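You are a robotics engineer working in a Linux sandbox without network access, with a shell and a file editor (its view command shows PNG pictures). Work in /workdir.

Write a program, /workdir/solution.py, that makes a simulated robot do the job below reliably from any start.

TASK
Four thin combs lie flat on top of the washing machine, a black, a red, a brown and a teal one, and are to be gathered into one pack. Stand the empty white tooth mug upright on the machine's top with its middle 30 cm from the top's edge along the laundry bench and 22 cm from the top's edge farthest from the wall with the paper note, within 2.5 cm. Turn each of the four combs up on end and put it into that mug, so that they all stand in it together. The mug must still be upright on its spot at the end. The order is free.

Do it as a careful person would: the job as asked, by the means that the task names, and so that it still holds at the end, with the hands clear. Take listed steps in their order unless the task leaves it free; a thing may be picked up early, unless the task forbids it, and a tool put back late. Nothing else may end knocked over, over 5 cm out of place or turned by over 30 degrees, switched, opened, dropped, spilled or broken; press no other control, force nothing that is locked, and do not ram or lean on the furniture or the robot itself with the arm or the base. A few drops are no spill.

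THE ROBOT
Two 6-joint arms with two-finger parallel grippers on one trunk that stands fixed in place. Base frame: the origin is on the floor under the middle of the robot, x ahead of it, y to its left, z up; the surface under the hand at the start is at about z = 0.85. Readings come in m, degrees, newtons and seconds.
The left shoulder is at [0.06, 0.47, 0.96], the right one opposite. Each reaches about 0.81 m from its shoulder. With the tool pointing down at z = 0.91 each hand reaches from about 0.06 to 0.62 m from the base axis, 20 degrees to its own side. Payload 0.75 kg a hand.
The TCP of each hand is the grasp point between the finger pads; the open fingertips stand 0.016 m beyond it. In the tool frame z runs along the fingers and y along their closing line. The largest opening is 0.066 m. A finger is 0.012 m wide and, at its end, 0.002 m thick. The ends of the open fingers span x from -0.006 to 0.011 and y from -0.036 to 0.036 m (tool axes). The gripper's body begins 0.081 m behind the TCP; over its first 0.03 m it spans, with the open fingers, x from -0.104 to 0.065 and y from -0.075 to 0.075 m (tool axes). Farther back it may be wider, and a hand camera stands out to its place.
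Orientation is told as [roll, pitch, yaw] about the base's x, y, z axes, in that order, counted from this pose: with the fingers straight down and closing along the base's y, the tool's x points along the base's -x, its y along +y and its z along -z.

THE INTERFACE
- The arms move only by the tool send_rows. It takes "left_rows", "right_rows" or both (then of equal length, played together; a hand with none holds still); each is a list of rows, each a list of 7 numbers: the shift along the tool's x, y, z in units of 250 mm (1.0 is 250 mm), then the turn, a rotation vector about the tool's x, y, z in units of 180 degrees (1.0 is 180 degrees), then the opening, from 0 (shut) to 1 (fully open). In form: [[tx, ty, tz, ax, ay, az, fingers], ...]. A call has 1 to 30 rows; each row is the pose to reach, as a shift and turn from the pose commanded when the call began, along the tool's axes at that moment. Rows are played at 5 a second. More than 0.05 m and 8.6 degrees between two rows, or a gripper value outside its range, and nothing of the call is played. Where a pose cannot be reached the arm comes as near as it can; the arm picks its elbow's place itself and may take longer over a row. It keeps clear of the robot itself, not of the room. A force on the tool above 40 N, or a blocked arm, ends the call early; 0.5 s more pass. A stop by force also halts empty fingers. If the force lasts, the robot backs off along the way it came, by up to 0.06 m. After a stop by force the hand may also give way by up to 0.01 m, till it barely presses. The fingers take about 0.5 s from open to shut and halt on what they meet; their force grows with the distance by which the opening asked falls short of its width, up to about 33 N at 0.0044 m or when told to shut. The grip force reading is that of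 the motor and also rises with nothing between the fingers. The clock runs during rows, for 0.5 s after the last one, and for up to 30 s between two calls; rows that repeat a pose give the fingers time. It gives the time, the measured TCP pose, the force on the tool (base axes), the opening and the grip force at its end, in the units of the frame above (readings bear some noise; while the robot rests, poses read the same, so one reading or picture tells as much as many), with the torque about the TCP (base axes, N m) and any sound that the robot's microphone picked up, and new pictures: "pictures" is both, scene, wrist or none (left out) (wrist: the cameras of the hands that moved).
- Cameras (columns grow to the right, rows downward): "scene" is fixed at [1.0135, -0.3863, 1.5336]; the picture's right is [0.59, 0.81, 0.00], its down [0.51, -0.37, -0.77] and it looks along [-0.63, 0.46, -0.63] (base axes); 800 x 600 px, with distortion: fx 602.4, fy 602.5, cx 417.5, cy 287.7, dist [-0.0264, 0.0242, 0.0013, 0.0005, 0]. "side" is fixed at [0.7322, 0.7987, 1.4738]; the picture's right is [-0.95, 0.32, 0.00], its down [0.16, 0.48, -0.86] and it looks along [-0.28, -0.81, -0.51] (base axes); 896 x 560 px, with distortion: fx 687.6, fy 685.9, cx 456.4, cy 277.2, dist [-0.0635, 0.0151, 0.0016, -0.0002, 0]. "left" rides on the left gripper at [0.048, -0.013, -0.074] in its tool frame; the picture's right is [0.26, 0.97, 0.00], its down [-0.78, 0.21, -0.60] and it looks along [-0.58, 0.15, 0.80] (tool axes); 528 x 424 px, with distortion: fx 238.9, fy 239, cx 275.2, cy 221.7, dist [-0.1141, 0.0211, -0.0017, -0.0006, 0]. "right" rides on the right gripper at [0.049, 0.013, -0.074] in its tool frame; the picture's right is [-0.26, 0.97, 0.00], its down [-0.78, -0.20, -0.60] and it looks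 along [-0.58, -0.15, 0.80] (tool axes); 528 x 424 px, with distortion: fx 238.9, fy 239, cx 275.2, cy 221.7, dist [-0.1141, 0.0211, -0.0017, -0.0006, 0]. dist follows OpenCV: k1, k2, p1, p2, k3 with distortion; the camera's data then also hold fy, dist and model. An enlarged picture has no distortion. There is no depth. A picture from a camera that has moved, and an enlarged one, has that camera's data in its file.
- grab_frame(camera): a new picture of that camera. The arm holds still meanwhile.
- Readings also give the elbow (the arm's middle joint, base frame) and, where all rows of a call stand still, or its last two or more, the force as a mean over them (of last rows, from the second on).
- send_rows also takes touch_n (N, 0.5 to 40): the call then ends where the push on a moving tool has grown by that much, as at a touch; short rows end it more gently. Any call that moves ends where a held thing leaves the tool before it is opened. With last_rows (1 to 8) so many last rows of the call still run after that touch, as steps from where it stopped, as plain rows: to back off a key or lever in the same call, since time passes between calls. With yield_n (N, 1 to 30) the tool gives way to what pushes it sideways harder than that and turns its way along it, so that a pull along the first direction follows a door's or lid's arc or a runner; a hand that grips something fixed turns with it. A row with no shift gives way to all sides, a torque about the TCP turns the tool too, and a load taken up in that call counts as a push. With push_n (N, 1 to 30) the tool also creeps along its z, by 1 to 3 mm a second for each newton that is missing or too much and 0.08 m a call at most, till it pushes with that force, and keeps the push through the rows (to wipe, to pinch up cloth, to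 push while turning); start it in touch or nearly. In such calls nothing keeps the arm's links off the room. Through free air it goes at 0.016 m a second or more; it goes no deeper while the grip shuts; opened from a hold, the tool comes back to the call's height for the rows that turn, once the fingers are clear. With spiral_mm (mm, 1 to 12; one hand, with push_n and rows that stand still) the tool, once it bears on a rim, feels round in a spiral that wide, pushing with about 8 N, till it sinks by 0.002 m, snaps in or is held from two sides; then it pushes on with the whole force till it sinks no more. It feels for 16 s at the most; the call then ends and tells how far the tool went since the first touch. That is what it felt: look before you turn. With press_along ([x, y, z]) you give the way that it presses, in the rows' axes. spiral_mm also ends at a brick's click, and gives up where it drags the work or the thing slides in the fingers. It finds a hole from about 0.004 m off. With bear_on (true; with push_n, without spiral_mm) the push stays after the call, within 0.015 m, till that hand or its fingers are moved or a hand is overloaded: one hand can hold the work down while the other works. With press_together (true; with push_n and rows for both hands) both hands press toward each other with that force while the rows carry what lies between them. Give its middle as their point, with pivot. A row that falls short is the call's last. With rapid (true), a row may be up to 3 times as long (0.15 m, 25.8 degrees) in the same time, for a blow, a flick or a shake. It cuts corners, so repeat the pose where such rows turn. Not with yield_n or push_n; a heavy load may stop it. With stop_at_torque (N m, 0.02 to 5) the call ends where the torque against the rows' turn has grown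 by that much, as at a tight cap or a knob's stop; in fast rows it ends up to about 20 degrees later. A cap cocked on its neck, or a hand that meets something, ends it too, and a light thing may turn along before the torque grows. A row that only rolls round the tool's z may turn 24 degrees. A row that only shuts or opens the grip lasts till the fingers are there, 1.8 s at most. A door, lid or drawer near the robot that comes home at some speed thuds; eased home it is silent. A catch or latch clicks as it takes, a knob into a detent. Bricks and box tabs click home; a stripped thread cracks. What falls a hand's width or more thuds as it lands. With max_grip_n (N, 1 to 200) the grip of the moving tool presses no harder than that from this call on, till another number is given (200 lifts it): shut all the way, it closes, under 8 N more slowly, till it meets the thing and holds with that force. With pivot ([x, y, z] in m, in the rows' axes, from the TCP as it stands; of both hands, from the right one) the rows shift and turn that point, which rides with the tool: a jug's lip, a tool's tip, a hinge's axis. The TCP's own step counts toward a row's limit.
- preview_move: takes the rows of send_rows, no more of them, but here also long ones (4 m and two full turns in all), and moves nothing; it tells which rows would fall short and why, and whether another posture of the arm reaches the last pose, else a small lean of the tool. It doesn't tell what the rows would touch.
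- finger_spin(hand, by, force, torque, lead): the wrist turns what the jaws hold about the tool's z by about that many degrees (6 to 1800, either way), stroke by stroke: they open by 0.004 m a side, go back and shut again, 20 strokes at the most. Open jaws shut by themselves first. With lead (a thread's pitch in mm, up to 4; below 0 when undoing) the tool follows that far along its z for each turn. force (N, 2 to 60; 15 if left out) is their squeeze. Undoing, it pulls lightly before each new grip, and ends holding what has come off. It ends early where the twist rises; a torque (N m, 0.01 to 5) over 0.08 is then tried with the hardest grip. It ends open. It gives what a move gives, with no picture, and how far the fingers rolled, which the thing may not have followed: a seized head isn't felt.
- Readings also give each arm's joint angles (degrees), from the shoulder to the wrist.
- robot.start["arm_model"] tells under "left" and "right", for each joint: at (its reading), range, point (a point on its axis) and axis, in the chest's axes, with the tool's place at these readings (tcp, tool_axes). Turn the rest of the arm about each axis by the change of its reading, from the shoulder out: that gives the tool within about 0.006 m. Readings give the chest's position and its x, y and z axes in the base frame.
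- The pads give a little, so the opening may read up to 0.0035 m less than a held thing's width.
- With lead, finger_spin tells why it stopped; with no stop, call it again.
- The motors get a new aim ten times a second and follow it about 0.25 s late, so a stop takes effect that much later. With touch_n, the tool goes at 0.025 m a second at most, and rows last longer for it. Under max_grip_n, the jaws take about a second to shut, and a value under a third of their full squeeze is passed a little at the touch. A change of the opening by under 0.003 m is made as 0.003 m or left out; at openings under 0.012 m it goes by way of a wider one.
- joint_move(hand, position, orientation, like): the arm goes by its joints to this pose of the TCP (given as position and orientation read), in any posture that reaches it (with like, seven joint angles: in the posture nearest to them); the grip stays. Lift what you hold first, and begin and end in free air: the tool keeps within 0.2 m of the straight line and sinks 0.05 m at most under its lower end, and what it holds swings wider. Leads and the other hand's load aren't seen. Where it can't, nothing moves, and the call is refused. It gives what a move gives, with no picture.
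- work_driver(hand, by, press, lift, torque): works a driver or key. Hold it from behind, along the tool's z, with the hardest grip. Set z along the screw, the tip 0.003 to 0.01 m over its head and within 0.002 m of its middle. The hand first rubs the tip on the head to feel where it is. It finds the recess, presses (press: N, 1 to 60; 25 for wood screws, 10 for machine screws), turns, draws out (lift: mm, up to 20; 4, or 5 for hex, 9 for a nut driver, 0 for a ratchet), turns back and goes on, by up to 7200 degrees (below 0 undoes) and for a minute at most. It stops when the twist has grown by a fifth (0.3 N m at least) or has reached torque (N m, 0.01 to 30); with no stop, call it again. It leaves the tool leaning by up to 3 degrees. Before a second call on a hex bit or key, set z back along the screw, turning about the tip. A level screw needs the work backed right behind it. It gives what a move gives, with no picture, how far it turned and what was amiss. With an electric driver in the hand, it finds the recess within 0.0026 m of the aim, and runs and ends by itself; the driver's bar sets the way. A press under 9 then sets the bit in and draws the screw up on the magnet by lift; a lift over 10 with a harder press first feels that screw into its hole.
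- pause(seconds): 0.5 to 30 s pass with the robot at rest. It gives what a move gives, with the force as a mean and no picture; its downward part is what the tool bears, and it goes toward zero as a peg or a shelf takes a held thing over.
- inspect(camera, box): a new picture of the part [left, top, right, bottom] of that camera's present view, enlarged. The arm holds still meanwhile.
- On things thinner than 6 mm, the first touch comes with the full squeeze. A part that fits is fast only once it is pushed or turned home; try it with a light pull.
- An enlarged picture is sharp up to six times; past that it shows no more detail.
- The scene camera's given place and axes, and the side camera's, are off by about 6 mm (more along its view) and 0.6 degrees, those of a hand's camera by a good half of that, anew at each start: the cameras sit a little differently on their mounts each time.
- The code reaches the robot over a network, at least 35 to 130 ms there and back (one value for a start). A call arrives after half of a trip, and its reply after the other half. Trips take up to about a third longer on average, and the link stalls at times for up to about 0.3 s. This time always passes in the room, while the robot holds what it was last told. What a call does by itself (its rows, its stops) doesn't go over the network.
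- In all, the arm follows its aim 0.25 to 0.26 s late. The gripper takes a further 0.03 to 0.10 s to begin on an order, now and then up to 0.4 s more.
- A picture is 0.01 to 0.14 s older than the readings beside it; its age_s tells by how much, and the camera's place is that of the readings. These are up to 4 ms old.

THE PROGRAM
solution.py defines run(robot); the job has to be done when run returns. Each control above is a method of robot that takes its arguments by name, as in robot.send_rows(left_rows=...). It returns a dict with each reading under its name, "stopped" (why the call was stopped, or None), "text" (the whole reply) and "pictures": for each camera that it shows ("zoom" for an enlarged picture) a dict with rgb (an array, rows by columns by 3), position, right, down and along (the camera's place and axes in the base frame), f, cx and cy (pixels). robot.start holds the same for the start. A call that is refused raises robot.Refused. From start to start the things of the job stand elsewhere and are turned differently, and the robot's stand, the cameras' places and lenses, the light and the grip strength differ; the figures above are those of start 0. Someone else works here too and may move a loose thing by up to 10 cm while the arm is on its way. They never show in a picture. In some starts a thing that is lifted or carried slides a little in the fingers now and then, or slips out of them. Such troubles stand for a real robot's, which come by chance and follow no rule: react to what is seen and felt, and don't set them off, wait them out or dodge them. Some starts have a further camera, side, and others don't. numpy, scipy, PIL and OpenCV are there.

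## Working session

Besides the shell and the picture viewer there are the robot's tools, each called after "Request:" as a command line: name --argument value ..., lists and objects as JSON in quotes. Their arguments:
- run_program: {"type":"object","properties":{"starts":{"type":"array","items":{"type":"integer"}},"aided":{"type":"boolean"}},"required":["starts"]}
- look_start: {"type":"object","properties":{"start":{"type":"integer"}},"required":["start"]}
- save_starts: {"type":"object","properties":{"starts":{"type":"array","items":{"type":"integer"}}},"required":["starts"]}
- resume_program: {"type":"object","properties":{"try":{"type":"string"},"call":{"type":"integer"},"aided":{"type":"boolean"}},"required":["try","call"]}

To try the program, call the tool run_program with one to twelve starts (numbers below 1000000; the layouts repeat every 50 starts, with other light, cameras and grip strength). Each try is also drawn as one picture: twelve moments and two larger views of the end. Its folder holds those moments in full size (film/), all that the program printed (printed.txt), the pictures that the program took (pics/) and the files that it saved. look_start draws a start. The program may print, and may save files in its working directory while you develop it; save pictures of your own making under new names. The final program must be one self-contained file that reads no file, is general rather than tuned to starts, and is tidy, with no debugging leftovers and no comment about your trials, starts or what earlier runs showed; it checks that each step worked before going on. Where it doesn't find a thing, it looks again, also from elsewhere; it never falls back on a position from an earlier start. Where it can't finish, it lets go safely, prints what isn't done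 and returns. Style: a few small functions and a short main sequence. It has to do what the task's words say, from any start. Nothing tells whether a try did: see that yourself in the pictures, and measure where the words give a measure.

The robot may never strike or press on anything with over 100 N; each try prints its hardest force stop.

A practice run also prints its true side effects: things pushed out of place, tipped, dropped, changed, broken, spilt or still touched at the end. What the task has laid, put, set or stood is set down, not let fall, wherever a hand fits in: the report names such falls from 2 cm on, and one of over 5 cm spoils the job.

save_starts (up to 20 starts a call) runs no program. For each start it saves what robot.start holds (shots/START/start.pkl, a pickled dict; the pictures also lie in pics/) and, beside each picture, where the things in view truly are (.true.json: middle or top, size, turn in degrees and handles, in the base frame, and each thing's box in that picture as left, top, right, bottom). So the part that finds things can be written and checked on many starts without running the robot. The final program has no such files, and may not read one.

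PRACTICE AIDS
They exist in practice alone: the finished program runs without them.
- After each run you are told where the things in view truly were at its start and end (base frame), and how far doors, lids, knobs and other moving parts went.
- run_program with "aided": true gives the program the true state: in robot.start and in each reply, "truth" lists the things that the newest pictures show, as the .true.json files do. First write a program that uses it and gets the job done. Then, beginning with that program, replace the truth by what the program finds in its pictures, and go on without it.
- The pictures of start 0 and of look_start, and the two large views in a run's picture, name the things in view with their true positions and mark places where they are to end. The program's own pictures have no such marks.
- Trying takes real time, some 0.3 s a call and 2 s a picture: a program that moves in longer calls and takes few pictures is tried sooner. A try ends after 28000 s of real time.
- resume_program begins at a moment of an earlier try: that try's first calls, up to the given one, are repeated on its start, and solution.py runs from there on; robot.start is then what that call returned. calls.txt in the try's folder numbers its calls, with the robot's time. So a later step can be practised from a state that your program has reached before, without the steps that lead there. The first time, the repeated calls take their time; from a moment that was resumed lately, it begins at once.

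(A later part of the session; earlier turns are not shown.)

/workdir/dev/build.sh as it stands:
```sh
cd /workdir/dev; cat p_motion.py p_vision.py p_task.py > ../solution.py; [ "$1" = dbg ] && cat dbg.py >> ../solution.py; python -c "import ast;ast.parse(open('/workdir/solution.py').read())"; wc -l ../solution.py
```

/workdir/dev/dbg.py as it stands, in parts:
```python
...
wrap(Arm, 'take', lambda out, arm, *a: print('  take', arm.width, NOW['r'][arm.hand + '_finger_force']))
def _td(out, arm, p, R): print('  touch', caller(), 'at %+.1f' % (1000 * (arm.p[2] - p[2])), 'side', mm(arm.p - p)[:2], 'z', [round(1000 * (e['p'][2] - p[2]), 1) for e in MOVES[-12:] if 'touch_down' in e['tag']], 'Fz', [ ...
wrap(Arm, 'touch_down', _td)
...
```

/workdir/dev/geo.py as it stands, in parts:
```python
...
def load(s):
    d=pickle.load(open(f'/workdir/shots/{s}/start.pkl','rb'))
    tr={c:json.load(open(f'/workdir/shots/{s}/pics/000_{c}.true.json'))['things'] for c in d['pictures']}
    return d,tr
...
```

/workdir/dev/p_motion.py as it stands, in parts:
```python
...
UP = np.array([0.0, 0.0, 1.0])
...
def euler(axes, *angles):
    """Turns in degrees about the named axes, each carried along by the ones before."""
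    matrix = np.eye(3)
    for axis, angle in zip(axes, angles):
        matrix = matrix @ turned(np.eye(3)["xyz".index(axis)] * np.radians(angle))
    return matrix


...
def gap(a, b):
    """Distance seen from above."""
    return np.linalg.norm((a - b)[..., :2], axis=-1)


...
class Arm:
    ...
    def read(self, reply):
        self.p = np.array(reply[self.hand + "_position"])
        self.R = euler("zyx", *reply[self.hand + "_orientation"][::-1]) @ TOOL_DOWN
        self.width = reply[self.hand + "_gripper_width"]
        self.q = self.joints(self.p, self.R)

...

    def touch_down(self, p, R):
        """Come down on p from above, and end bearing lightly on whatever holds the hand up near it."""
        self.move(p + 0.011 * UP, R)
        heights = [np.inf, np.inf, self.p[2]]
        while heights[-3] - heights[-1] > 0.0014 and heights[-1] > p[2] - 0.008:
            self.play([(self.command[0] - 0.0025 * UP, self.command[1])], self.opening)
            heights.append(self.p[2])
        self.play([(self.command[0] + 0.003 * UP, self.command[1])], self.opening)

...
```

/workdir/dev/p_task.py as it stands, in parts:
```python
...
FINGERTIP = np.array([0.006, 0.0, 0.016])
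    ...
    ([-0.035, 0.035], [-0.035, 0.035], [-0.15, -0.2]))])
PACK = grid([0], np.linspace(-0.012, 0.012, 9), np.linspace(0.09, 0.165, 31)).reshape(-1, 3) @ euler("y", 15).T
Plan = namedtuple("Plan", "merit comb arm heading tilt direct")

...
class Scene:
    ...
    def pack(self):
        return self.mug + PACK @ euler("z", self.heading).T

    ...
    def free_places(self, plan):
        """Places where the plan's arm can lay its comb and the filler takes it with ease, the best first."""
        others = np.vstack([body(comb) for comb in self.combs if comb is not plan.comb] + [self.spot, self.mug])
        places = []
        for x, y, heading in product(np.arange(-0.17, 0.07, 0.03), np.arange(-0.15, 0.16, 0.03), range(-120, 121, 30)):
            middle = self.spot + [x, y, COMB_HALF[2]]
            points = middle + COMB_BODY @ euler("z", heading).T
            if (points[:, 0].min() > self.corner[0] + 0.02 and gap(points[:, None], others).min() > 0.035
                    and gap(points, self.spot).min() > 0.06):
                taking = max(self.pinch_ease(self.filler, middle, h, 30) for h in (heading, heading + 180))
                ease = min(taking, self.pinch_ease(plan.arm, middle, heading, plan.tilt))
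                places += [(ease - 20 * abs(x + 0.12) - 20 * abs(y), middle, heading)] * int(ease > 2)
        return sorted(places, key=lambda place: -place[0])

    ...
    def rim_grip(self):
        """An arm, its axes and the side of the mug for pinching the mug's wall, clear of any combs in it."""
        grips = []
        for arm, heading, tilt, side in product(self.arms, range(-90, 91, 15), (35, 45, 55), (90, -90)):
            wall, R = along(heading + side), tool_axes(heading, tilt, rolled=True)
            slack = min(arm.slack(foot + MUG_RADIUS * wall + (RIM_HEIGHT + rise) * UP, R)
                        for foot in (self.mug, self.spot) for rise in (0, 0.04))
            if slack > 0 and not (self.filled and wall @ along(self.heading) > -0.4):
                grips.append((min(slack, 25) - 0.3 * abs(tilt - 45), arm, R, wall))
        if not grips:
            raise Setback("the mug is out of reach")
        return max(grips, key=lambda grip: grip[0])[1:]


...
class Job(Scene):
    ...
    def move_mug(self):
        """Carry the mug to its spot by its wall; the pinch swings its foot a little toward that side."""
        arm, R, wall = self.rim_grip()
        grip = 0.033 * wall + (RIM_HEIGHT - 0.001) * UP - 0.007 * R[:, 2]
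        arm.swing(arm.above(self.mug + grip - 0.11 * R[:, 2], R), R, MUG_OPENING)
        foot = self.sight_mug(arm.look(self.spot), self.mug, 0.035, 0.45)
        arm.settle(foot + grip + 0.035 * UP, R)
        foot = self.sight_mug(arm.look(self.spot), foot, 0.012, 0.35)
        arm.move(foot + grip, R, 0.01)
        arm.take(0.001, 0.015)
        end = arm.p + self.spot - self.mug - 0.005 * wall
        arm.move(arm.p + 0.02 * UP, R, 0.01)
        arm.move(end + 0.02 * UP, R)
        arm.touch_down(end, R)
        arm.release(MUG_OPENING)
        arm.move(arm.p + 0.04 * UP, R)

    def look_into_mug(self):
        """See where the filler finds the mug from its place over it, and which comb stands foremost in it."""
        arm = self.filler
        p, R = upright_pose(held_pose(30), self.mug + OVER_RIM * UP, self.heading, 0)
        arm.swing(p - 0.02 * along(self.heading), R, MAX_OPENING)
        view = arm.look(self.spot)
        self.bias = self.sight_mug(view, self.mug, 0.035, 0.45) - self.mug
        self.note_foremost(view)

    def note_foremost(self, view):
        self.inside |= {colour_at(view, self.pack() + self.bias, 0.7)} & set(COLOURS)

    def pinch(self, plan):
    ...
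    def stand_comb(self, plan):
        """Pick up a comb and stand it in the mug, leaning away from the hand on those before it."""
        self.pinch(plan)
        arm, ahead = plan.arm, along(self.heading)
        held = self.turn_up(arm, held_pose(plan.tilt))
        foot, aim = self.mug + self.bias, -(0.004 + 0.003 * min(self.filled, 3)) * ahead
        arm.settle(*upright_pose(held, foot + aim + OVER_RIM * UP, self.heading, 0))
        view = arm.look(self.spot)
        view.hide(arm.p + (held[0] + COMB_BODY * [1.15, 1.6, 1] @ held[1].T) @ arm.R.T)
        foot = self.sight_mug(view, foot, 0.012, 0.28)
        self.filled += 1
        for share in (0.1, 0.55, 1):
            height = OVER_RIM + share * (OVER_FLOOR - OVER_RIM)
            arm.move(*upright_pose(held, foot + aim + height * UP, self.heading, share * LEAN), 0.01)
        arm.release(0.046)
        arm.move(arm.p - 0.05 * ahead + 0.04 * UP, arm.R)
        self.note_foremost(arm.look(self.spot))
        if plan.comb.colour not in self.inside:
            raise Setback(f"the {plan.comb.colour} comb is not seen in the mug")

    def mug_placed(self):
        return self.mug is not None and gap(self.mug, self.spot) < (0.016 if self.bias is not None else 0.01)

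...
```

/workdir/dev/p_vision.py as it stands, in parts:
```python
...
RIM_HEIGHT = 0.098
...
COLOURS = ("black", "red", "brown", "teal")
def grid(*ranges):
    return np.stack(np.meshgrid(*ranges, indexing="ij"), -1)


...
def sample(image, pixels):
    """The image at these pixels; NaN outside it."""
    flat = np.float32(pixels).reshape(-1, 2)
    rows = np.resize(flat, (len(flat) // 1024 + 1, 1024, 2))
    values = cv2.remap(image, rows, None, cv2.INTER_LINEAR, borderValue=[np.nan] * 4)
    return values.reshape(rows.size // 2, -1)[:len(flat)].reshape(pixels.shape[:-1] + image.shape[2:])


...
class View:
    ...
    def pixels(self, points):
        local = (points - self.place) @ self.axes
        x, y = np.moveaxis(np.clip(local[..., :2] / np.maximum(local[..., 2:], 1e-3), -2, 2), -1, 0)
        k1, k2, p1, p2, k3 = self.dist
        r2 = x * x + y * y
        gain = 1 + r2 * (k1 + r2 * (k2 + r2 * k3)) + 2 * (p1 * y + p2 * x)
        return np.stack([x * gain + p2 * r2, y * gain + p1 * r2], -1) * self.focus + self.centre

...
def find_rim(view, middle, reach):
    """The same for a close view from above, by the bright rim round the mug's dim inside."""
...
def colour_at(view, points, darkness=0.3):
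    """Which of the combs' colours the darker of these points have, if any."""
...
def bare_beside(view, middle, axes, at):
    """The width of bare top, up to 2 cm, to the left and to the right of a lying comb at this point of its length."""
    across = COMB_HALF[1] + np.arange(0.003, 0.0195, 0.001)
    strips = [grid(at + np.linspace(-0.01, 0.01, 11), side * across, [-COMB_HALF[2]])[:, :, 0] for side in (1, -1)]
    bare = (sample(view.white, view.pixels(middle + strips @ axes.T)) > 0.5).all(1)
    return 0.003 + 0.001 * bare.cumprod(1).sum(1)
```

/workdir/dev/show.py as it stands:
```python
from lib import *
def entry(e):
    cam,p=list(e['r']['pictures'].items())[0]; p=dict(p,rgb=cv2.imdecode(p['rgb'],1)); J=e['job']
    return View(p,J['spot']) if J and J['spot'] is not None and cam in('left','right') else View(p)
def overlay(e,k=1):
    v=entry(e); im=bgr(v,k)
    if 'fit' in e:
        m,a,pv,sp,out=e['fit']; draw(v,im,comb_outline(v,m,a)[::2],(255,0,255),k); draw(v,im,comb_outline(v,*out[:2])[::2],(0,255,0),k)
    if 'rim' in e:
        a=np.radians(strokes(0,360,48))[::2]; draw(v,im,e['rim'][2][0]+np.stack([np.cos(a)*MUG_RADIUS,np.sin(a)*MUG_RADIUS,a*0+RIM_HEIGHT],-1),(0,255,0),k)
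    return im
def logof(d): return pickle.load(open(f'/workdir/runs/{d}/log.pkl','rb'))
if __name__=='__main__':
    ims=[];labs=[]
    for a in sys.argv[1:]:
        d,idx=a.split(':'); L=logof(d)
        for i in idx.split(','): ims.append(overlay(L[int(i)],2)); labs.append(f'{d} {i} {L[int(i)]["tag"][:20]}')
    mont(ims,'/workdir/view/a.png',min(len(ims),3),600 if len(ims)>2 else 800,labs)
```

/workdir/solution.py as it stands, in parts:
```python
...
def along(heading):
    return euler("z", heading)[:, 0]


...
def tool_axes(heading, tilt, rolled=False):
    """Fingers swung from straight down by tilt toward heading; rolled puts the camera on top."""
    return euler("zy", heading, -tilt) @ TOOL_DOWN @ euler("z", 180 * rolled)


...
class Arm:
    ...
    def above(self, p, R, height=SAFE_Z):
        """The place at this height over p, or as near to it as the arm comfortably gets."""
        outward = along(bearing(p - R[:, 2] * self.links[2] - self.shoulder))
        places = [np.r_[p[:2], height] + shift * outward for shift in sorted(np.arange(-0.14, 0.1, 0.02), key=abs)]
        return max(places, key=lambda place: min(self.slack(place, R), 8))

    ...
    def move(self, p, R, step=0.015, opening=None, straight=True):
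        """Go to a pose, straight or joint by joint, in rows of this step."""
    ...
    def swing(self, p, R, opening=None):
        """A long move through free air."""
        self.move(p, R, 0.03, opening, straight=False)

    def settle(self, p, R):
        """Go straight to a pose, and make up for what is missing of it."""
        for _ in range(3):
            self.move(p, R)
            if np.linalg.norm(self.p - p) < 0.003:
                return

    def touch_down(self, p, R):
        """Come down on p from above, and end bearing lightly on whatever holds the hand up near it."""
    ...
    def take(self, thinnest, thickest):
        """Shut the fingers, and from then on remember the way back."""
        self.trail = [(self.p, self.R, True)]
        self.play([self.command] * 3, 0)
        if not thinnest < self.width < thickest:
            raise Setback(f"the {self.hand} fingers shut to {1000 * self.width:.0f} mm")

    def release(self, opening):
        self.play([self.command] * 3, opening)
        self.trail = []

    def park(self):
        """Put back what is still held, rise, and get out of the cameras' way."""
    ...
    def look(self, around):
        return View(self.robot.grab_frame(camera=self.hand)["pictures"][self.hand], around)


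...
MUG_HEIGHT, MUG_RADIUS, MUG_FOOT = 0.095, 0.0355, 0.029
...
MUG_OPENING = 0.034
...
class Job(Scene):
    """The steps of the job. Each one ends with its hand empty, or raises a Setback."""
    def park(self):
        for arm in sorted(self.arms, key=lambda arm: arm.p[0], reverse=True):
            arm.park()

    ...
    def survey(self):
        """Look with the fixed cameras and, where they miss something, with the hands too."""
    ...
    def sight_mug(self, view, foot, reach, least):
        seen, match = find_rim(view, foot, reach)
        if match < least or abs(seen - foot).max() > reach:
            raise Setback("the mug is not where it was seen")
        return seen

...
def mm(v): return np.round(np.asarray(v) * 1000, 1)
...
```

View /workdir/view/a.png

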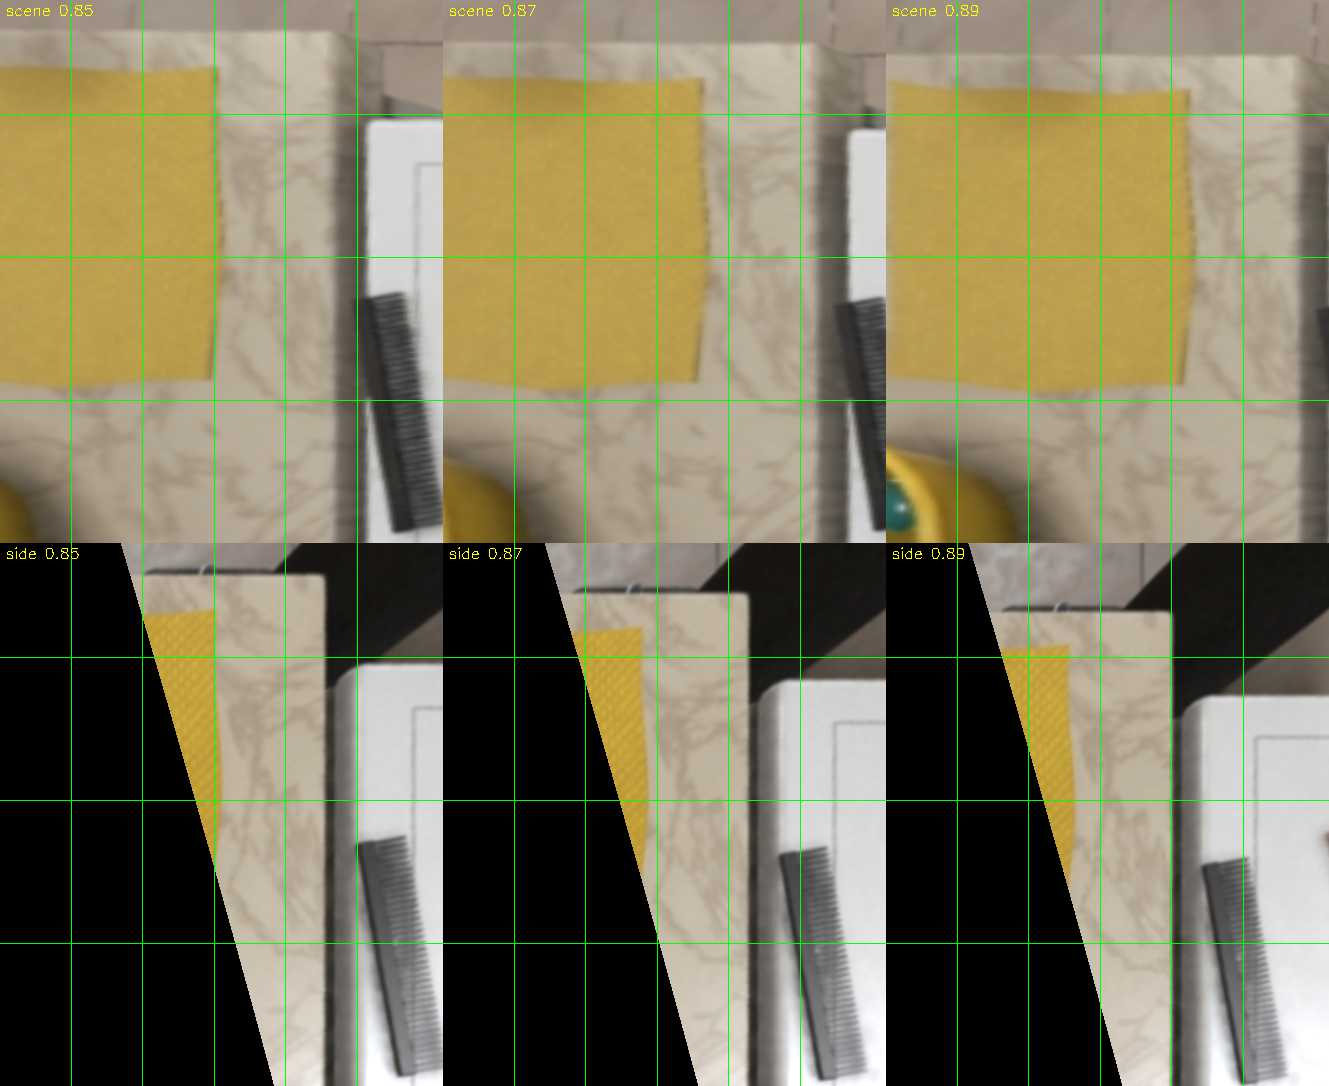

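```bash
cd /workdir/dev; cat > t_bare2.py <<'E'
from show import *
import glob
vals=[]
res=[]
for d in sorted(glob.glob('/workdir/runs/01*')+glob.glob('/workdir/runs/009*')):
    d=d.split('/')[-1]; L=logof(d)
    txt=open(f'/workdir/runs/{d}/printed.txt').read()
    for i,e in enumerate(L):
        if 'fit' in e and 'pinch' in e['tag'] and e['fit'][4][2]>0.8:
            v=entry(e); m,a,_=e['fit'][4]
            strips=[grid(-0.055+np.linspace(-0.01,0.01,11),[side*0.014],[0.002])[:,:,0] for side in(1,-1)]
            w=sample(v.white,v.pixels(m+strips@a.T)); vals+=list(w.min(1).ravel())
print(np.percentile(vals,[50,75,90,95,99,100]))
import re
for d in sorted(glob.glob('/workdir/runs/011*')):
    d=d.split('/')[-1]; L=logof(d)
    # colour that was last pinched before each picture
    last=None; col={}
    for l in open(f'/workdir/runs/{d}/printed.txt'):
        if l.startswith('PINCH') and 'direct' in l: last=l.split()[1]
        m=re.search(r'rim .*stand_comb.* pic (\d+)',l)
        if m: col[int(m[1])]=last
    cur=None
    for i,e in enumerate(L):
        if i-1 in col: cur=col[i-1]
        post=e['tag'].startswith('look<stand_comb') and 'rim' not in e and 'fit' not in e
        if post or 'look_into_mug' in e['tag']:
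            v=entry(e); J=e['job']; foot=J['mug']+(J['bias'] if J['bias'] is not None else 0)
            f,mt=find_rim(v,foot,0.03)
            disc=f+RIM_HEIGHT*UP+grid(np.linspace(-0.012,0.024,13),np.linspace(-0.012,0.012,13),[0]).reshape(-1,3)@euler('z',J['heading']).T
            c=np.nan_to_num(sample(v.rgb,v.pixels(disc)),nan=1); r=np.median(c[c.min(1)<=np.percentile(c.min(1),60)],0)
            got=colour_at(v,disc,0.7)
            print(d[4:],i,'post' if post else 'look','%.2f'%mt,np.round(1000*(f-foot)[:2]),r,cur,got,'' if got==cur else '<<<<')
E
python t_bare2.py
```

```text
[0.129 0.196 0.259 0.414 0.505 0.567]
start11 6 look 0.88 [ 3. 17.] [0.356 0.347 0.322] None None 
start11 15 post 0.71 [-1.  2.] [0.059 0.351 0.34 ] teal teal 
start11 22 post 0.73 [ 1. -1.] [0.243 0.158 0.11 ] brown brown 
start11 33 post 0.81 [-2. -2.] [0.09  0.091 0.083] black black 
start11 44 post 0.73 [-2. -4.] [0.374 0.094 0.09 ] red red 
start12 10 look 0.90 [4. 9.] [0.341 0.33  0.308] None None 
start12 15 post 0.81 [2. 1.] [0.347 0.128 0.123] red red 
start12 26 post 0.88 [6. 4.] [0.124 0.098 0.095] black black 
start12 37 post 0.89 [0. 2.] [0.198 0.131 0.096] brown brown 
start12 48 post 0.85 [0. 2.] [0.066 0.239 0.223] teal teal 
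start26 10 look 1.02 [ 9. -3.] [0.307 0.302 0.274] None black <<<<
start26 15 post 0.94 [0. 2.] [0.12  0.115 0.1  ] black black 
start26 20 look 0.91 [-0.  1.] [0.091 0.09  0.082] black black 
start26 25 post 0.91 [0. 0.] [0.343 0.085 0.079] red red 
start26 40 post 0.86 [1. 4.] [0.052 0.269 0.259] teal teal 
start26 51 post 0.81 [-1.  3.] [0.19  0.128 0.093] brown brown 
start28 6 look 0.96 [ -6. -11.] [0.295 0.281 0.262] None black <<<<
start28 11 post 0.75 [0. 5.] [0.119 0.116 0.11 ] black black 
start28 18 post 0.70 [2. 7.] [0.32  0.085 0.084] red red 
start28 29 post 0.79 [0. 7.] [0.047 0.252 0.245] teal teal 
start28 40 post 0.75 [-2.  8.] [0.203 0.127 0.093] brown brown 
start3 46 look 0.85 [-4. 13.] [0.364 0.346 0.331] None None 
start3 51 post 0.72 [ 4. -8.] [0.284 0.182 0.124] brown brown 
start3 56 look 0.85 [-0. -2.] [0.234 0.151 0.107] brown brown 
start3 61 post 0.73 [ 4. -8.] [0.035 0.35  0.339] teal teal 
start3 76 post 0.75 [ 4. -7.] [0.087 0.09  0.085] black black 
start3 91 post 0.67 [ 3. -7.] [0.335 0.106 0.101] red red 
start7 22 look 0.95 [ 12. -11.] [0.399 0.384 0.367] None None 
start7 27 post 0.73 [-4.  8.] [0.029 0.374 0.362] teal teal 
start7 32 look 0.86 [-1. -0.] [0.038 0.35  0.351] teal teal 
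start7 37 post 0.75 [-5.  7.] [0.267 0.176 0.122] brown brown 
start7 80 post 0.70 [-5.  6.] [0.104 0.088 0.082] black black 
start7 87 post 0.72 [-4.  6.] [0.42  0.074 0.069] red red 
start8 10 look 0.88 [-5.  4.] [0.308 0.29  0.265] None black <<<<
start8 15 post 0.73 [0. 1.] [0.273 0.179 0.131] brown brown 
start8 22 post 0.86 [-0.  1.] [0.037 0.299 0.281] teal teal 
start8 37 post 0.82 [-2.  0.] [0.388 0.066 0.061] red red 
start8 56 post 0.82 [-2.  1.] [0.101 0.091 0.087] black black 
start9 22 look 0.91 [ 3. -8.] [0.3   0.288 0.269] None black <<<<
start9 31 post 0.86 [-6. -5.] [0.123 0.114 0.109] black black 
start9 38 post 0.78 [-9. -6.] [0.27  0.078 0.069] red red 
start9 49 post 0.80 [-7. -5.] [0.197 0.121 0.092] brown brown 
start9 60 post 0.73 [-6. -2.] [0.064 0.214 0.202] teal teal 
```

```bash
cd /workdir/dev; cat > e4.py <<'E'

def exp_move(J, target, depth, tilt0, rolled, down):
    grips = []
    for arm, heading, tilt, side in product(J.arms, range(-90, 91, 15), (15, 25, 35, 45, 55), (90, -90)):
        wall, R = along(heading + side), tool_axes(heading, tilt, rolled=rolled)
        slack = min(arm.slack(foot + MUG_RADIUS * wall + (RIM_HEIGHT + rise) * UP, R) for foot in (J.mug, target) for rise in (0, 0.04))
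        if slack > 0: grips.append((min(slack, 15) - 1.0 * abs(tilt - tilt0), arm, R, wall, heading, tilt))
    _, arm, R, wall, heading, tilt = max(grips, key=lambda g: g[0])
    grip = 0.033 * wall + (RIM_HEIGHT - depth) * UP + 0.5 * depth * np.tan(np.radians(tilt)) * along(heading) - R @ [0.0025, 0, 0.016]
    arm.swing(arm.above(J.mug + grip - 0.11 * R[:, 2], R), R, MUG_OPENING)
    foot = J.sight_mug(arm.look(J.spot), J.mug, 0.035, 0.3)
    arm.settle(foot + grip + (0.03 + depth) * UP, R)
    foot = J.sight_mug(arm.look(J.spot), foot, 0.014, 0.2)
    arm.move(foot + grip, R, 0.01)
    arm.take(0.001, 0.02); w = arm.width
    end = arm.p + target - J.mug
    arm.move(arm.p + 0.02 * UP, R, 0.01)
    arm.move(end + 0.02 * UP, R)
    if down: arm.touch_down(end, R)
    else: arm.move(end - 0.002 * UP, R, 0.008)
    miss = arm.p - end
    arm.release(MUG_OPENING)
    arm.move(arm.p + (0.03 + depth) * UP, R)
    J.park(); J.survey()
    e = J.mug - target
    print('RES depth', depth, 'tilt', tilt, 'rolled', rolled, 'down', down, arm.hand, 'h', heading, 'w %.1f' % (1000 * w), 'err ahead %.0f wall %.0f' % (1000 * e @ along(heading), 1000 * e @ wall), 'handmiss', mm([miss @ along(heading), miss @ wall, miss[2]]))

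def _run(robot):
    J = Job(robot); J.park(); J.survey()
    k = 0
    for v in [(0.012, 45, True, 0), (0.012, 45, True, 0), (0.012, 45, True, 1), (0.018, 35, True, 0), (0.018, 35, True, 0), (0.018, 25, True, 0), (0.018, 25, True, 1), (0.018, 15, False, 0), (0.018, 15, False, 0)]:
        try:
            exp_move(J, J.spot + [-0.09 * (k % 2), 0, 0], *v); k += 1
        except Setback as e:
            print('RES setback', v, e); J.park(); J.survey()
E
sh build.sh dbg; cat e4.py >> ../solution.py
```

```text
879 ../solution.py
```

Request:
run_program --starts '[3,7,9]' --aided true

```text
start 3: the program ran to its end; ended at 277 s after 157 calls; force stops 0; side effects: none; picture: runs/012_start3/film.png
truly, at the start (base frame, m): tooth mug middle [0.41, -0.049, 0.899], turned 154.0 degrees; washing machine top top [0.65, 0.06, 0.85], turned -90.0 degrees; comb middle [0.458, -0.226, 0.852], turned 0.0 degrees; comb middle [0.422, -0.15, 0.852], turned 0.0 degrees; comb middle [0.475, 0.072, 0.852], turned 147.0 degrees; comb middle [0.473, 0.166, 0.852], turned 177.0 degrees; wristwatch middle [0.455, -0.287, 0.855], turned 170.0 degrees
truly, at the end (base frame, m): tooth mug middle [0.437, -0.05, 0.899], turned -179.0 degrees; washing machine top top [0.65, 0.06, 0.85], turned -90.0 degrees; comb middle [0.458, -0.226, 0.852], turned 0.0 degrees; comb middle [0.422, -0.15, 0.852], turned 0.0 degrees; comb middle [0.475, 0.072, 0.852], turned 147.0 degrees; comb middle [0.473, 0.166, 0.852], turned 177.0 degrees; wristwatch middle [0.455, -0.287, 0.855], turned 170.0 degrees; cleaning cloth middle [0.387, 0.458, 0.851], its own corners [[0.271, 0.567, 0.851], [0.277, 0.349, 0.851], [0.497, 0.354, 0.851], [0.491, 0.572, 0.851]],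 100% lying open

start 7: the program ran to its end; ended at 289 s after 162 calls; force stops 0; side effects: none; picture: runs/012_start7/film.png
truly, at the start (base frame, m): tooth mug middle [0.45, -0.039, 0.899], turned 108.0 degrees; washing machine top top [0.65, 0.06, 0.85], turned -90.0 degrees; comb middle [0.55, -0.224, 0.852], turned 3.0 degrees; comb middle [0.521, -0.15, 0.852], turned 0.0 degrees; comb middle [0.543, 0.087, 0.852], turned 157.0 degrees; comb middle [0.505, 0.196, 0.852], turned 161.0 degrees; wristwatch middle [0.554, -0.287, 0.855], turned 170.0 degrees
truly, at the end (base frame, m): tooth mug middle [0.534, -0.056, 0.899], turned 84.0 degrees; washing machine top top [0.65, 0.06, 0.85], turned -90.0 degrees; comb middle [0.55, -0.224, 0.852], turned 3.0 degrees; comb middle [0.521, -0.15, 0.852], turned 0.0 degrees; comb middle [0.543, 0.087, 0.852], turned 157.0 degrees; comb middle [0.505, 0.196, 0.852], turned 161.0 degrees; cleaning cloth middle [0.387, 0.458, 0.851], its own corners [[0.271, 0.567, 0.851], [0.277, 0.349, 0.851], [0.497, 0.354, 0.851], [0.491, 0.572, 0.851]], 100% lying open

start 9: the program ran to its end; ended at 291 s after 159 calls; force stops 0; side effects: none; picture: runs/012_start9/film.png
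truly, at the start (base frame, m): tooth mug middle [0.458, -0.002, 0.899], turned 138.0 degrees; washing machine top top [0.65, 0.11, 0.85], turned -90.0 degrees; comb middle [0.491, -0.17, 0.852], turned 0.0 degrees; comb middle [0.453, -0.101, 0.852], turned 9.0 degrees; comb middle [0.536, 0.119, 0.852], turned 160.0 degrees; comb middle [0.546, 0.227, 0.852], turned -12.0 degrees; wristwatch middle [0.524, -0.237, 0.855], turned 170.0 degrees
truly, at the end (base frame, m): tooth mug middle [0.534, 0.014, 0.899], turned 137.0 degrees; washing machine top top [0.65, 0.11, 0.85], turned -90.0 degrees; comb middle [0.491, -0.17, 0.852], turned 0.0 degrees; comb middle [0.453, -0.101, 0.852], turned 9.0 degrees; comb middle [0.536, 0.119, 0.852], turned 160.0 degrees; comb middle [0.546, 0.227, 0.852], turned -12.0 degrees; cleaning cloth middle [0.387, 0.508, 0.851], its own corners [[0.271, 0.617, 0.851], [0.277, 0.399, 0.851], [0.497, 0.404, 0.851], [0.491, 0.622, 0.851]], 100% lying open; wristwatch middle [0.524, -0.237, 0.855], turned 170.0 degrees
```

```bash
cd /workdir/runs; for s in 3 7 9; do echo == $s; grep -E "^RES" 012_start$s/printed.txt | cut -c1-200; grep -E "^  rim" 012_start$s/printed.txt | awk '{printf "%s ", $4}'; echo; done
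```

```text
== 3
RES depth 0.012 tilt 45 rolled True down 0 right h -15 w 6.9 err ahead 8 wall -0 handmiss [ 1.2 -1.5  4.2]
RES depth 0.012 tilt 45 rolled True down 0 right h -15 w 6.9 err ahead 7 wall -4 handmiss [ 0.4 -0.4  3. ]
RES depth 0.012 tilt 45 rolled True down 1 right h -15 w 5.3 err ahead 3 wall -5 handmiss [ 0.7 -1.4  0.3]
RES setback (0.018, 35, True, 0) the mug is not where it was seen
RES depth 0.018 tilt 35 rolled True down 0 left h -90 w 3.6 err ahead 1 wall -2 handmiss [ 2.4 -0.2  1.8]
RES depth 0.018 tilt 25 rolled True down 0 right h 0 w 5.3 err ahead 3 wall -7 handmiss [ 1.1 -0.9  0.5]
RES depth 0.018 tilt 25 rolled True down 1 right h 15 w 4.0 err ahead 2 wall 3 handmiss [ 1.3 -0.1  1.2]
RES depth 0.018 tilt 25 rolled False down 0 right h 0 w 4.6 err ahead 1 wall 6 handmiss [ 0.8 -0.1  5.4]
RES depth 0.018 tilt 25 rolled False down 0 right h 0 w 3.0 err ahead -3 wall -0 handmiss [ 1.  -0.6  1.9]
0.76 0.57 0.84 0.57 0.81 0.60 0.80 0.18 0.89 0.70 0.97 0.64 0.84 0.72 0.95 0.63 0.94 0.60 
== 7
RES depth 0.012 tilt 45 rolled True down 0 left h -30 w 5.2 err ahead 3 wall -5 handmiss [0.8 0.2 0.7]
RES depth 0.012 tilt 45 rolled True down 0 right h -15 w 6.2 err ahead 0 wall -0 handmiss [ 0.7 -1.2  1.6]
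RES depth 0.012 tilt 45 rolled True down 1 left h -30 w 7.0 err ahead 7 wall -2 handmiss [1.9 0.7 2. ]
RES depth 0.018 tilt 35 rolled True down 0 right h -15 w 5.2 err ahead -2 wall -1 handmiss [ 0.  -1.   0.9]
RES depth 0.018 tilt 35 rolled True down 0 right h -15 w 5.7 err ahead 5 wall 1 handmiss [ 0.5 -0.1 -1.4]
RES depth 0.018 tilt 25 rolled True down 0 right h 15 w 3.1 err ahead 14 wall -1 handmiss [3.6 0.9 5.2]
RES depth 0.018 tilt 25 rolled True down 1 right h 15 w 3.1 err ahead 6 wall 3 handmiss [ 3. -0. -1.]
RES depth 0.018 tilt 25 rolled False down 0 right h 15 w 1.8 err ahead -4 wall 6 handmiss [1.1 0.6 1.4]
RES depth 0.018 tilt 25 rolled False down 0 right h 15 w 2.1 err ahead 4 wall 9 handmiss [ 1.8 -0.1 -0.2]
0.91 0.71 0.88 0.54 0.91 0.68 0.99 0.61 0.88 0.56 0.87 0.63 0.93 0.61 0.80 0.46 0.79 0.61 
== 9
RES depth 0.012 tilt 45 rolled True down 0 left h -90 w 3.1 err ahead 6 wall -6 handmiss [ 1.8 -0.3  5.2]
RES depth 0.012 tilt 45 rolled True down 0 left h -90 w 2.3 err ahead 6 wall -6 handmiss [0.7 0.1 3.7]
RES depth 0.012 tilt 45 rolled True down 1 left h -90 w 2.7 err ahead -0 wall 6 handmiss [ 1.  -0.3 10.4]
RES depth 0.018 tilt 35 rolled True down 0 left h -75 w 6.2 err ahead 6 wall -10 handmiss [ 0.8 -0.2  2.2]
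RES depth 0.018 tilt 35 rolled True down 0 left h -75 w 5.1 err ahead 3 wall -4 handmiss [1.8 0.2 0.7]
RES depth 0.018 tilt 35 rolled True down 0 left h -15 w 5.5 err ahead 1 wall 2 handmiss [ 1.2 -0.5  0.7]
RES depth 0.018 tilt 35 rolled True down 1 left h -75 w 5.1 err ahead 3 wall -7 handmiss [ 1.3 -1.4 -0.3]
RES depth 0.018 tilt 35 rolled False down 0 left h -60 w 2.3 err ahead 4 wall 8 handmiss [0.7 1.  2.5]
RES setback (0.018, 15, False, 0) the left fingers shut to 0 mm
0.75 0.72 0.83 0.72 0.76 0.73 0.86 0.70 0.87 0.69 1.00 0.69 0.96 0.74 0.88 0.66 0.77 0.26 
```

```bash
cd /workdir/runs; grep -H "^  touch" 011_start*/printed.txt 012_start*/printed.txt | sed 's/printed.txt://; s/np.float64(\([-0-9.]*\))/\1/g; s/touch_down<//; s/011_start//' | awk '{ if ($5+0 > 5.5 || $5+0 < -5) print }' | cut -c1-200
```

```text
11/  touch relay at -7.6 side [ 0.2 -1.6] z [8.9, 6.5, 3.7, -0.5, -1.7, -3.6, -5.1, -5.2, -7.3, -7.4, -7.5, -7.6] Fz [10.3, 11.1, 8.6]
11/  touch relay at -8.0 side [-0.7 -2.1] z [10.2, 6.8, 4.2, 2.5, 0.2, -2.4, -5.3, -5.5, -6.9, -8.0, -8.0] Fz [8.7, 10.8, 8.3]
12/  touch relay at +9.7 side [0.4 1.5] z [2.2, 2.0, 12.1, 10.0, 9.9, 9.7, 9.7] Fz [10.7, 12.1, 10.5]
12/  touch relay at +9.6 side [0.4 0.5] z [2.1, 2.0, 12.9, 10.0, 9.7, 9.7, 9.6] Fz [11.2, 12.4, 9.1]
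26/  touch move_mug at +6.6 side [-1.5 -1.2] z [12.6, 12.0, 9.6, 7.7, 8.2, 6.7, 6.6] Fz [0.3, 1.8, -1.4]
26/  touch pinch<stand_comb at +6.1 side [1.2 0.3] z [9.6, 7.0, 6.2, 6.1, 6.1] Fz [8.4, 12.6, 8.6]
26/  touch pinch<stand_comb at +6.1 side [ 0.5 -1.9] z [10.5, 8.2, 6.5, 6.3, 6.1, 6.1] Fz [9.3, 10.9, 8.8]
26/  touch relay at +5.6 side [0.2 2. ] z [11.3, 9.3, 7.2, 5.8, 5.6, 5.6, 5.6] Fz [10.1, 11.5, 8.1]
26/  touch pinch<stand_comb at +6.8 side [ 0.4 -1.4] z [11.1, 8.7, 6.8, 6.7, 6.6, 6.8] Fz [10.2, 11.3, 10.3]
26/  touch relay at +7.3 side [-0.5  1.9] z [2.0, 11.0, 9.0, 7.3, 7.2, 7.3, 7.3] Fz [8.6, 11.9, 8.1]
26/  touch pinch<stand_comb at +6.0 side [-0.1 -0.8] z [10.7, 7.9, 6.3, 6.2, 6.0, 6.0] Fz [10.4, 11.3, 9.1]
28/  touch move_mug at +6.8 side [1.1 0.3] z [10.0, 8.1, 7.8, 7.0, 6.8] Fz [7.2, 8.2, 7.5]
28/  touch pinch<stand_comb at +6.1 side [-0.3 -0.1] z [9.6, 6.5, 6.3, 6.2, 6.1] Fz [10.7, 14.6, 11.3]
28/  touch pinch<stand_comb at +5.9 side [0.3 0. ] z [11.0, 7.5, 6.2, 6.1, 5.9, 5.9] Fz [12.5, 18.6, 13.5]
3/  touch move_mug at +13.4 side [-0.7 -0.2] z [14.2, 13.5, 13.3, 13.4] Fz [-1.3, 0.6, -3.8]
3/  touch move_mug at +6.5 side [1.2 0.4] z [8.8, 7.1, 6.9, 6.7, 6.5] Fz [7.7, 6.8, 4.7]
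3/  touch pinch<stand_comb at +8.8 side [2.  1.8] z [11.1, 9.1, 9.0, 8.8, 8.8] Fz [12.5, 17.8, 13.6]
3/  touch pinch<stand_comb at +10.5 side [3.  1.9] z [10.8, 10.6, 10.5, 10.5] Fz [13.9, 16.8, 10.9]
3/  touch relay at -5.4 side [-2.1 -1.7] z [11.2, 8.8, 5.6, 3.4, 0.4, -1.7, -4.0, -4.1, -5.2, -5.4] Fz [7.9, 7.8, 6.1]
3/  touch pinch<stand_comb at +9.9 side [1.3 1.9] z [14.2, 10.1, 10.0, 10.0, 9.9] Fz [11.3, 13.7, 9.3]
3/  touch pinch<stand_comb at +9.7 side [0.9 2.5] z [11.3, 9.8, 9.8, 9.7, 9.7] Fz [11.8, 16.9, 12.4]
7/  touch pinch<stand_comb at +7.8 side [ 1.3 -0.1] z [10.8, 7.9, 7.9, 7.9, 7.8] Fz [10.1, 14.4, 11.1]
7/  touch pinch<stand_comb at +7.4 side [1.6 0.4] z [11.6, 8.9, 7.5, 7.4, 7.5, 7.4] Fz [12.6, 15.0, 11.4]
7/  touch pinch<stand_comb at +11.5 side [1.4 2.7] z [12.4, 11.5, 11.6, 11.5] Fz [7.6, 9.7, 8.3]
7/  touch pinch<stand_comb at +6.2 side [1.2 1.9] z [12.0, 9.5, 6.9, 6.4, 6.4, 6.2] Fz [6.5, 9.0, 6.0]
7/  touch pinch<stand_comb at +7.1 side [1.4 0.2] z [10.9, 7.5, 7.2, 7.3, 7.1] Fz [9.7, 11.2, 6.0]
7/  touch pinch<stand_comb at +7.5 side [1.7 0.9] z [11.9, 9.3, 7.5, 7.5, 7.5, 7.5] Fz [10.6, 16.8, 11.6]
8/  touch relay at +7.1 side [-0.  -2.6] z [2.0, 12.5, 9.6, 7.2, 7.1, 7.1, 7.1] Fz [10.2, 11.4, 8.9]
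9/  touch move_mug at +10.8 side [0.5 0.4] z [12.1, 10.2, 10.9, 10.8] Fz [0.0, -0.4, -3.2]
012_start9/  touch exp_move at +10.4 side [ 0.3 -1. ] z [10.9, 10.5, 10.4, 10.4] Fz [1.0, 0.3, -1.7]
```

```bash
cd /workdir/dev; python - <<'E'
import re
def sub(f,a,b):
    s=open(f).read(); assert s.count(a)==1,(f,a,s.count(a)); open(f,'w').write(s.replace(a,b))
sub('p_motion.py','''    def touch_down(self, p, R):
        """Come down on p from above, and end bearing lightly on whatever holds the hand up near it."""
        self.move(p + 0.011 * UP, R)
        heights = [np.inf, np.inf, self.p[2]]
        while heights[-3] - heights[-1] > 0.0014 and heights[-1] > p[2] - 0.008:
''','''    def touch_down(self, p, R, doubt=0.014):
        """Come down on p from above, and end bearing lightly on whatever holds the hand up near it."""
        self.move(p + doubt * UP, R)
        heights = []
        while (len(heights) < 3 or heights[-3] - heights[-1] > 0.0014) and self.p[2] > p[2] - 0.01:
''')
sub('p_vision.py',"> 0.5).all(1)","> 0.25).all(1)")
sub('p_task.py','''        grip = 0.033 * wall + (RIM_HEIGHT - 0.001) * UP - 0.007 * R[:, 2]
''','''        tips = 0.016 * R[:, 2] / -R[2, 2] * [0.5, 0.5, 1]
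        grip = 0.033 * wall + RIM_HEIGHT * UP + tips - R @ [0.0025, 0, FINGERTIP[2]]
''')
sub('p_task.py','"""Carry the mug to its spot by its wall; the pinch swings its foot a little toward that side."""','"""Carry the mug to its spot by its wall, with the pinched part of the pads abreast of its middle."""')
sub('p_task.py',"arm.settle(foot + grip + 0.035 * UP, R)","arm.settle(foot + grip + 0.046 * UP, R)")
sub('p_task.py',"end = arm.p + self.spot - self.mug - 0.005 * wall","end = arm.p + self.spot - self.mug")
sub('p_task.py',"        arm.touch_down(end, R)\n","        arm.touch_down(end, R, 0.005)\n")
sub('p_task.py',"        arm.move(arm.p + 0.04 * UP, R)\n","        arm.move(arm.p + 0.046 * UP, R)\n")
sub('p_task.py',"range(-90, 91, 15), (35, 45, 55), (90, -90))","range(-90, 91, 15), (25, 35, 45, 55), (90, -90))")
sub('p_task.py',"0.3 * abs(tilt - 45), arm","0.4 * abs(tilt - (55 if self.filled else 35)), arm")
sub('p_task.py','''        self.bias = self.sight_mug(view, self.mug, 0.035, 0.45) - self.mug
        self.note_foremost(view)

    def note_foremost(self, view):
        self.inside |= {colour_at(view, self.pack() + self.bias, 0.7)} & set(COLOURS)
''','''        self.bias = self.note_foremost(view, self.mug) - self.mug

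    def note_foremost(self, view, foot):
        """Count in the comb that shows within the mug's rim; returns where the mug is seen."""
        foot = self.sight_mug(view, foot, 0.035, 0.45)
        if self.filled:
            self.inside |= {colour_at(view, foot + MOUTH @ euler("z", self.heading).T, 0.81)} & set(COLOURS)
        return foot
''')
sub('p_task.py',"self.note_foremost(arm.look(self.spot))","self.note_foremost(arm.look(self.spot), foot)")
sub('p_task.py','''PACK = grid([0], np.linspace(-0.012, 0.012, 9), np.linspace(0.09, 0.165, 31)).reshape(-1, 3) @ euler("y", 15).T
''','''PACK = grid([0], [-0.012, 0.012], [0.09, 0.165]).reshape(-1, 3) @ euler("y", 15).T
MOUTH = grid(np.linspace(-0.012, 0.024, 13), np.linspace(-0.012, 0.012, 13), [RIM_HEIGHT]).reshape(-1, 3)
''')
sub('p_task.py',"                    and gap(points, self.spot).min() > 0.06):","                    and gap(points, self.spot).min() > 0.06 and gap(middle, plan.comb.middle) > 0.025):")
sub('p_task.py',"(0.016 if self.bias is not None else 0.01)","(0.019 if self.filled else 0.013)")
sub('dbg.py',"def _td(out, arm, p, R):","def _td(out, arm, p, R, *a):")
sub('dbg.py',"[round(1000 * (e['p'][2] - p[2]), 1) for","[float(round(1000 * (e['p'][2] - p[2]), 1)) for")
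E
python - <<'E'
import pickle,glob,re,numpy as np
print('no side:',[d.split('/')[-2] for d in glob.glob('/workdir/shots/*/start.pkl') if 'side' not in pickle.load(open(d,'rb'))['pictures']], len(glob.glob('/workdir/shots/*/start.pkl')))
for f in sorted(glob.glob('/workdir/runs/011*/log.pkl')):
    L=pickle.load(open(f,'rb')); E=[]
    txt=open(f.replace('log.pkl','printed.txt')).read()
    for m in re.finditer(r'SURVEY t\d+ spot \[(.*?)\] mug \[(.*?)\].* pic (\d+)',txt):
        e=L[int(m[3])]; tr={t['name']:t for t in e['r'].get('truth',[])}
        if 'tooth mug' in tr and 'washing machine top' in tr:
            E.append(np.array(m[2].split(),float)-1000*(np.array(tr['tooth mug']['centre'][:2])-np.array(tr['washing machine top']['top'][:2])+[0.12,0.11]))
    print(f.split('/')[-2],np.round(np.mean(E,0),1),np.round(np.abs(E).max(0),1))
E
```

```text
no side: [] 50
011_start11 [-0.3  2.9] [2. 6.]
011_start12 [-1.  3.] [2. 4.]
011_start26 [-0.8  2.7] [1. 4.]
011_start28 [0.8 1.1] [1. 2.]
011_start3 [-0.3  0.8] [1. 2.]
011_start7 [ 1.3 -0.8] [3. 2.]
011_start8 [0.6 0.7] [1. 2.]
011_start9 [-0.3  2.8] [1. 4.]
```

```bash
cd /workdir/dev; sed -i 's/(0.019 if self.filled else 0.013)/(0.018 if self.filled else 0.013)/' p_task.py; sh build.sh dbg
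```

```text
884 ../solution.py
```

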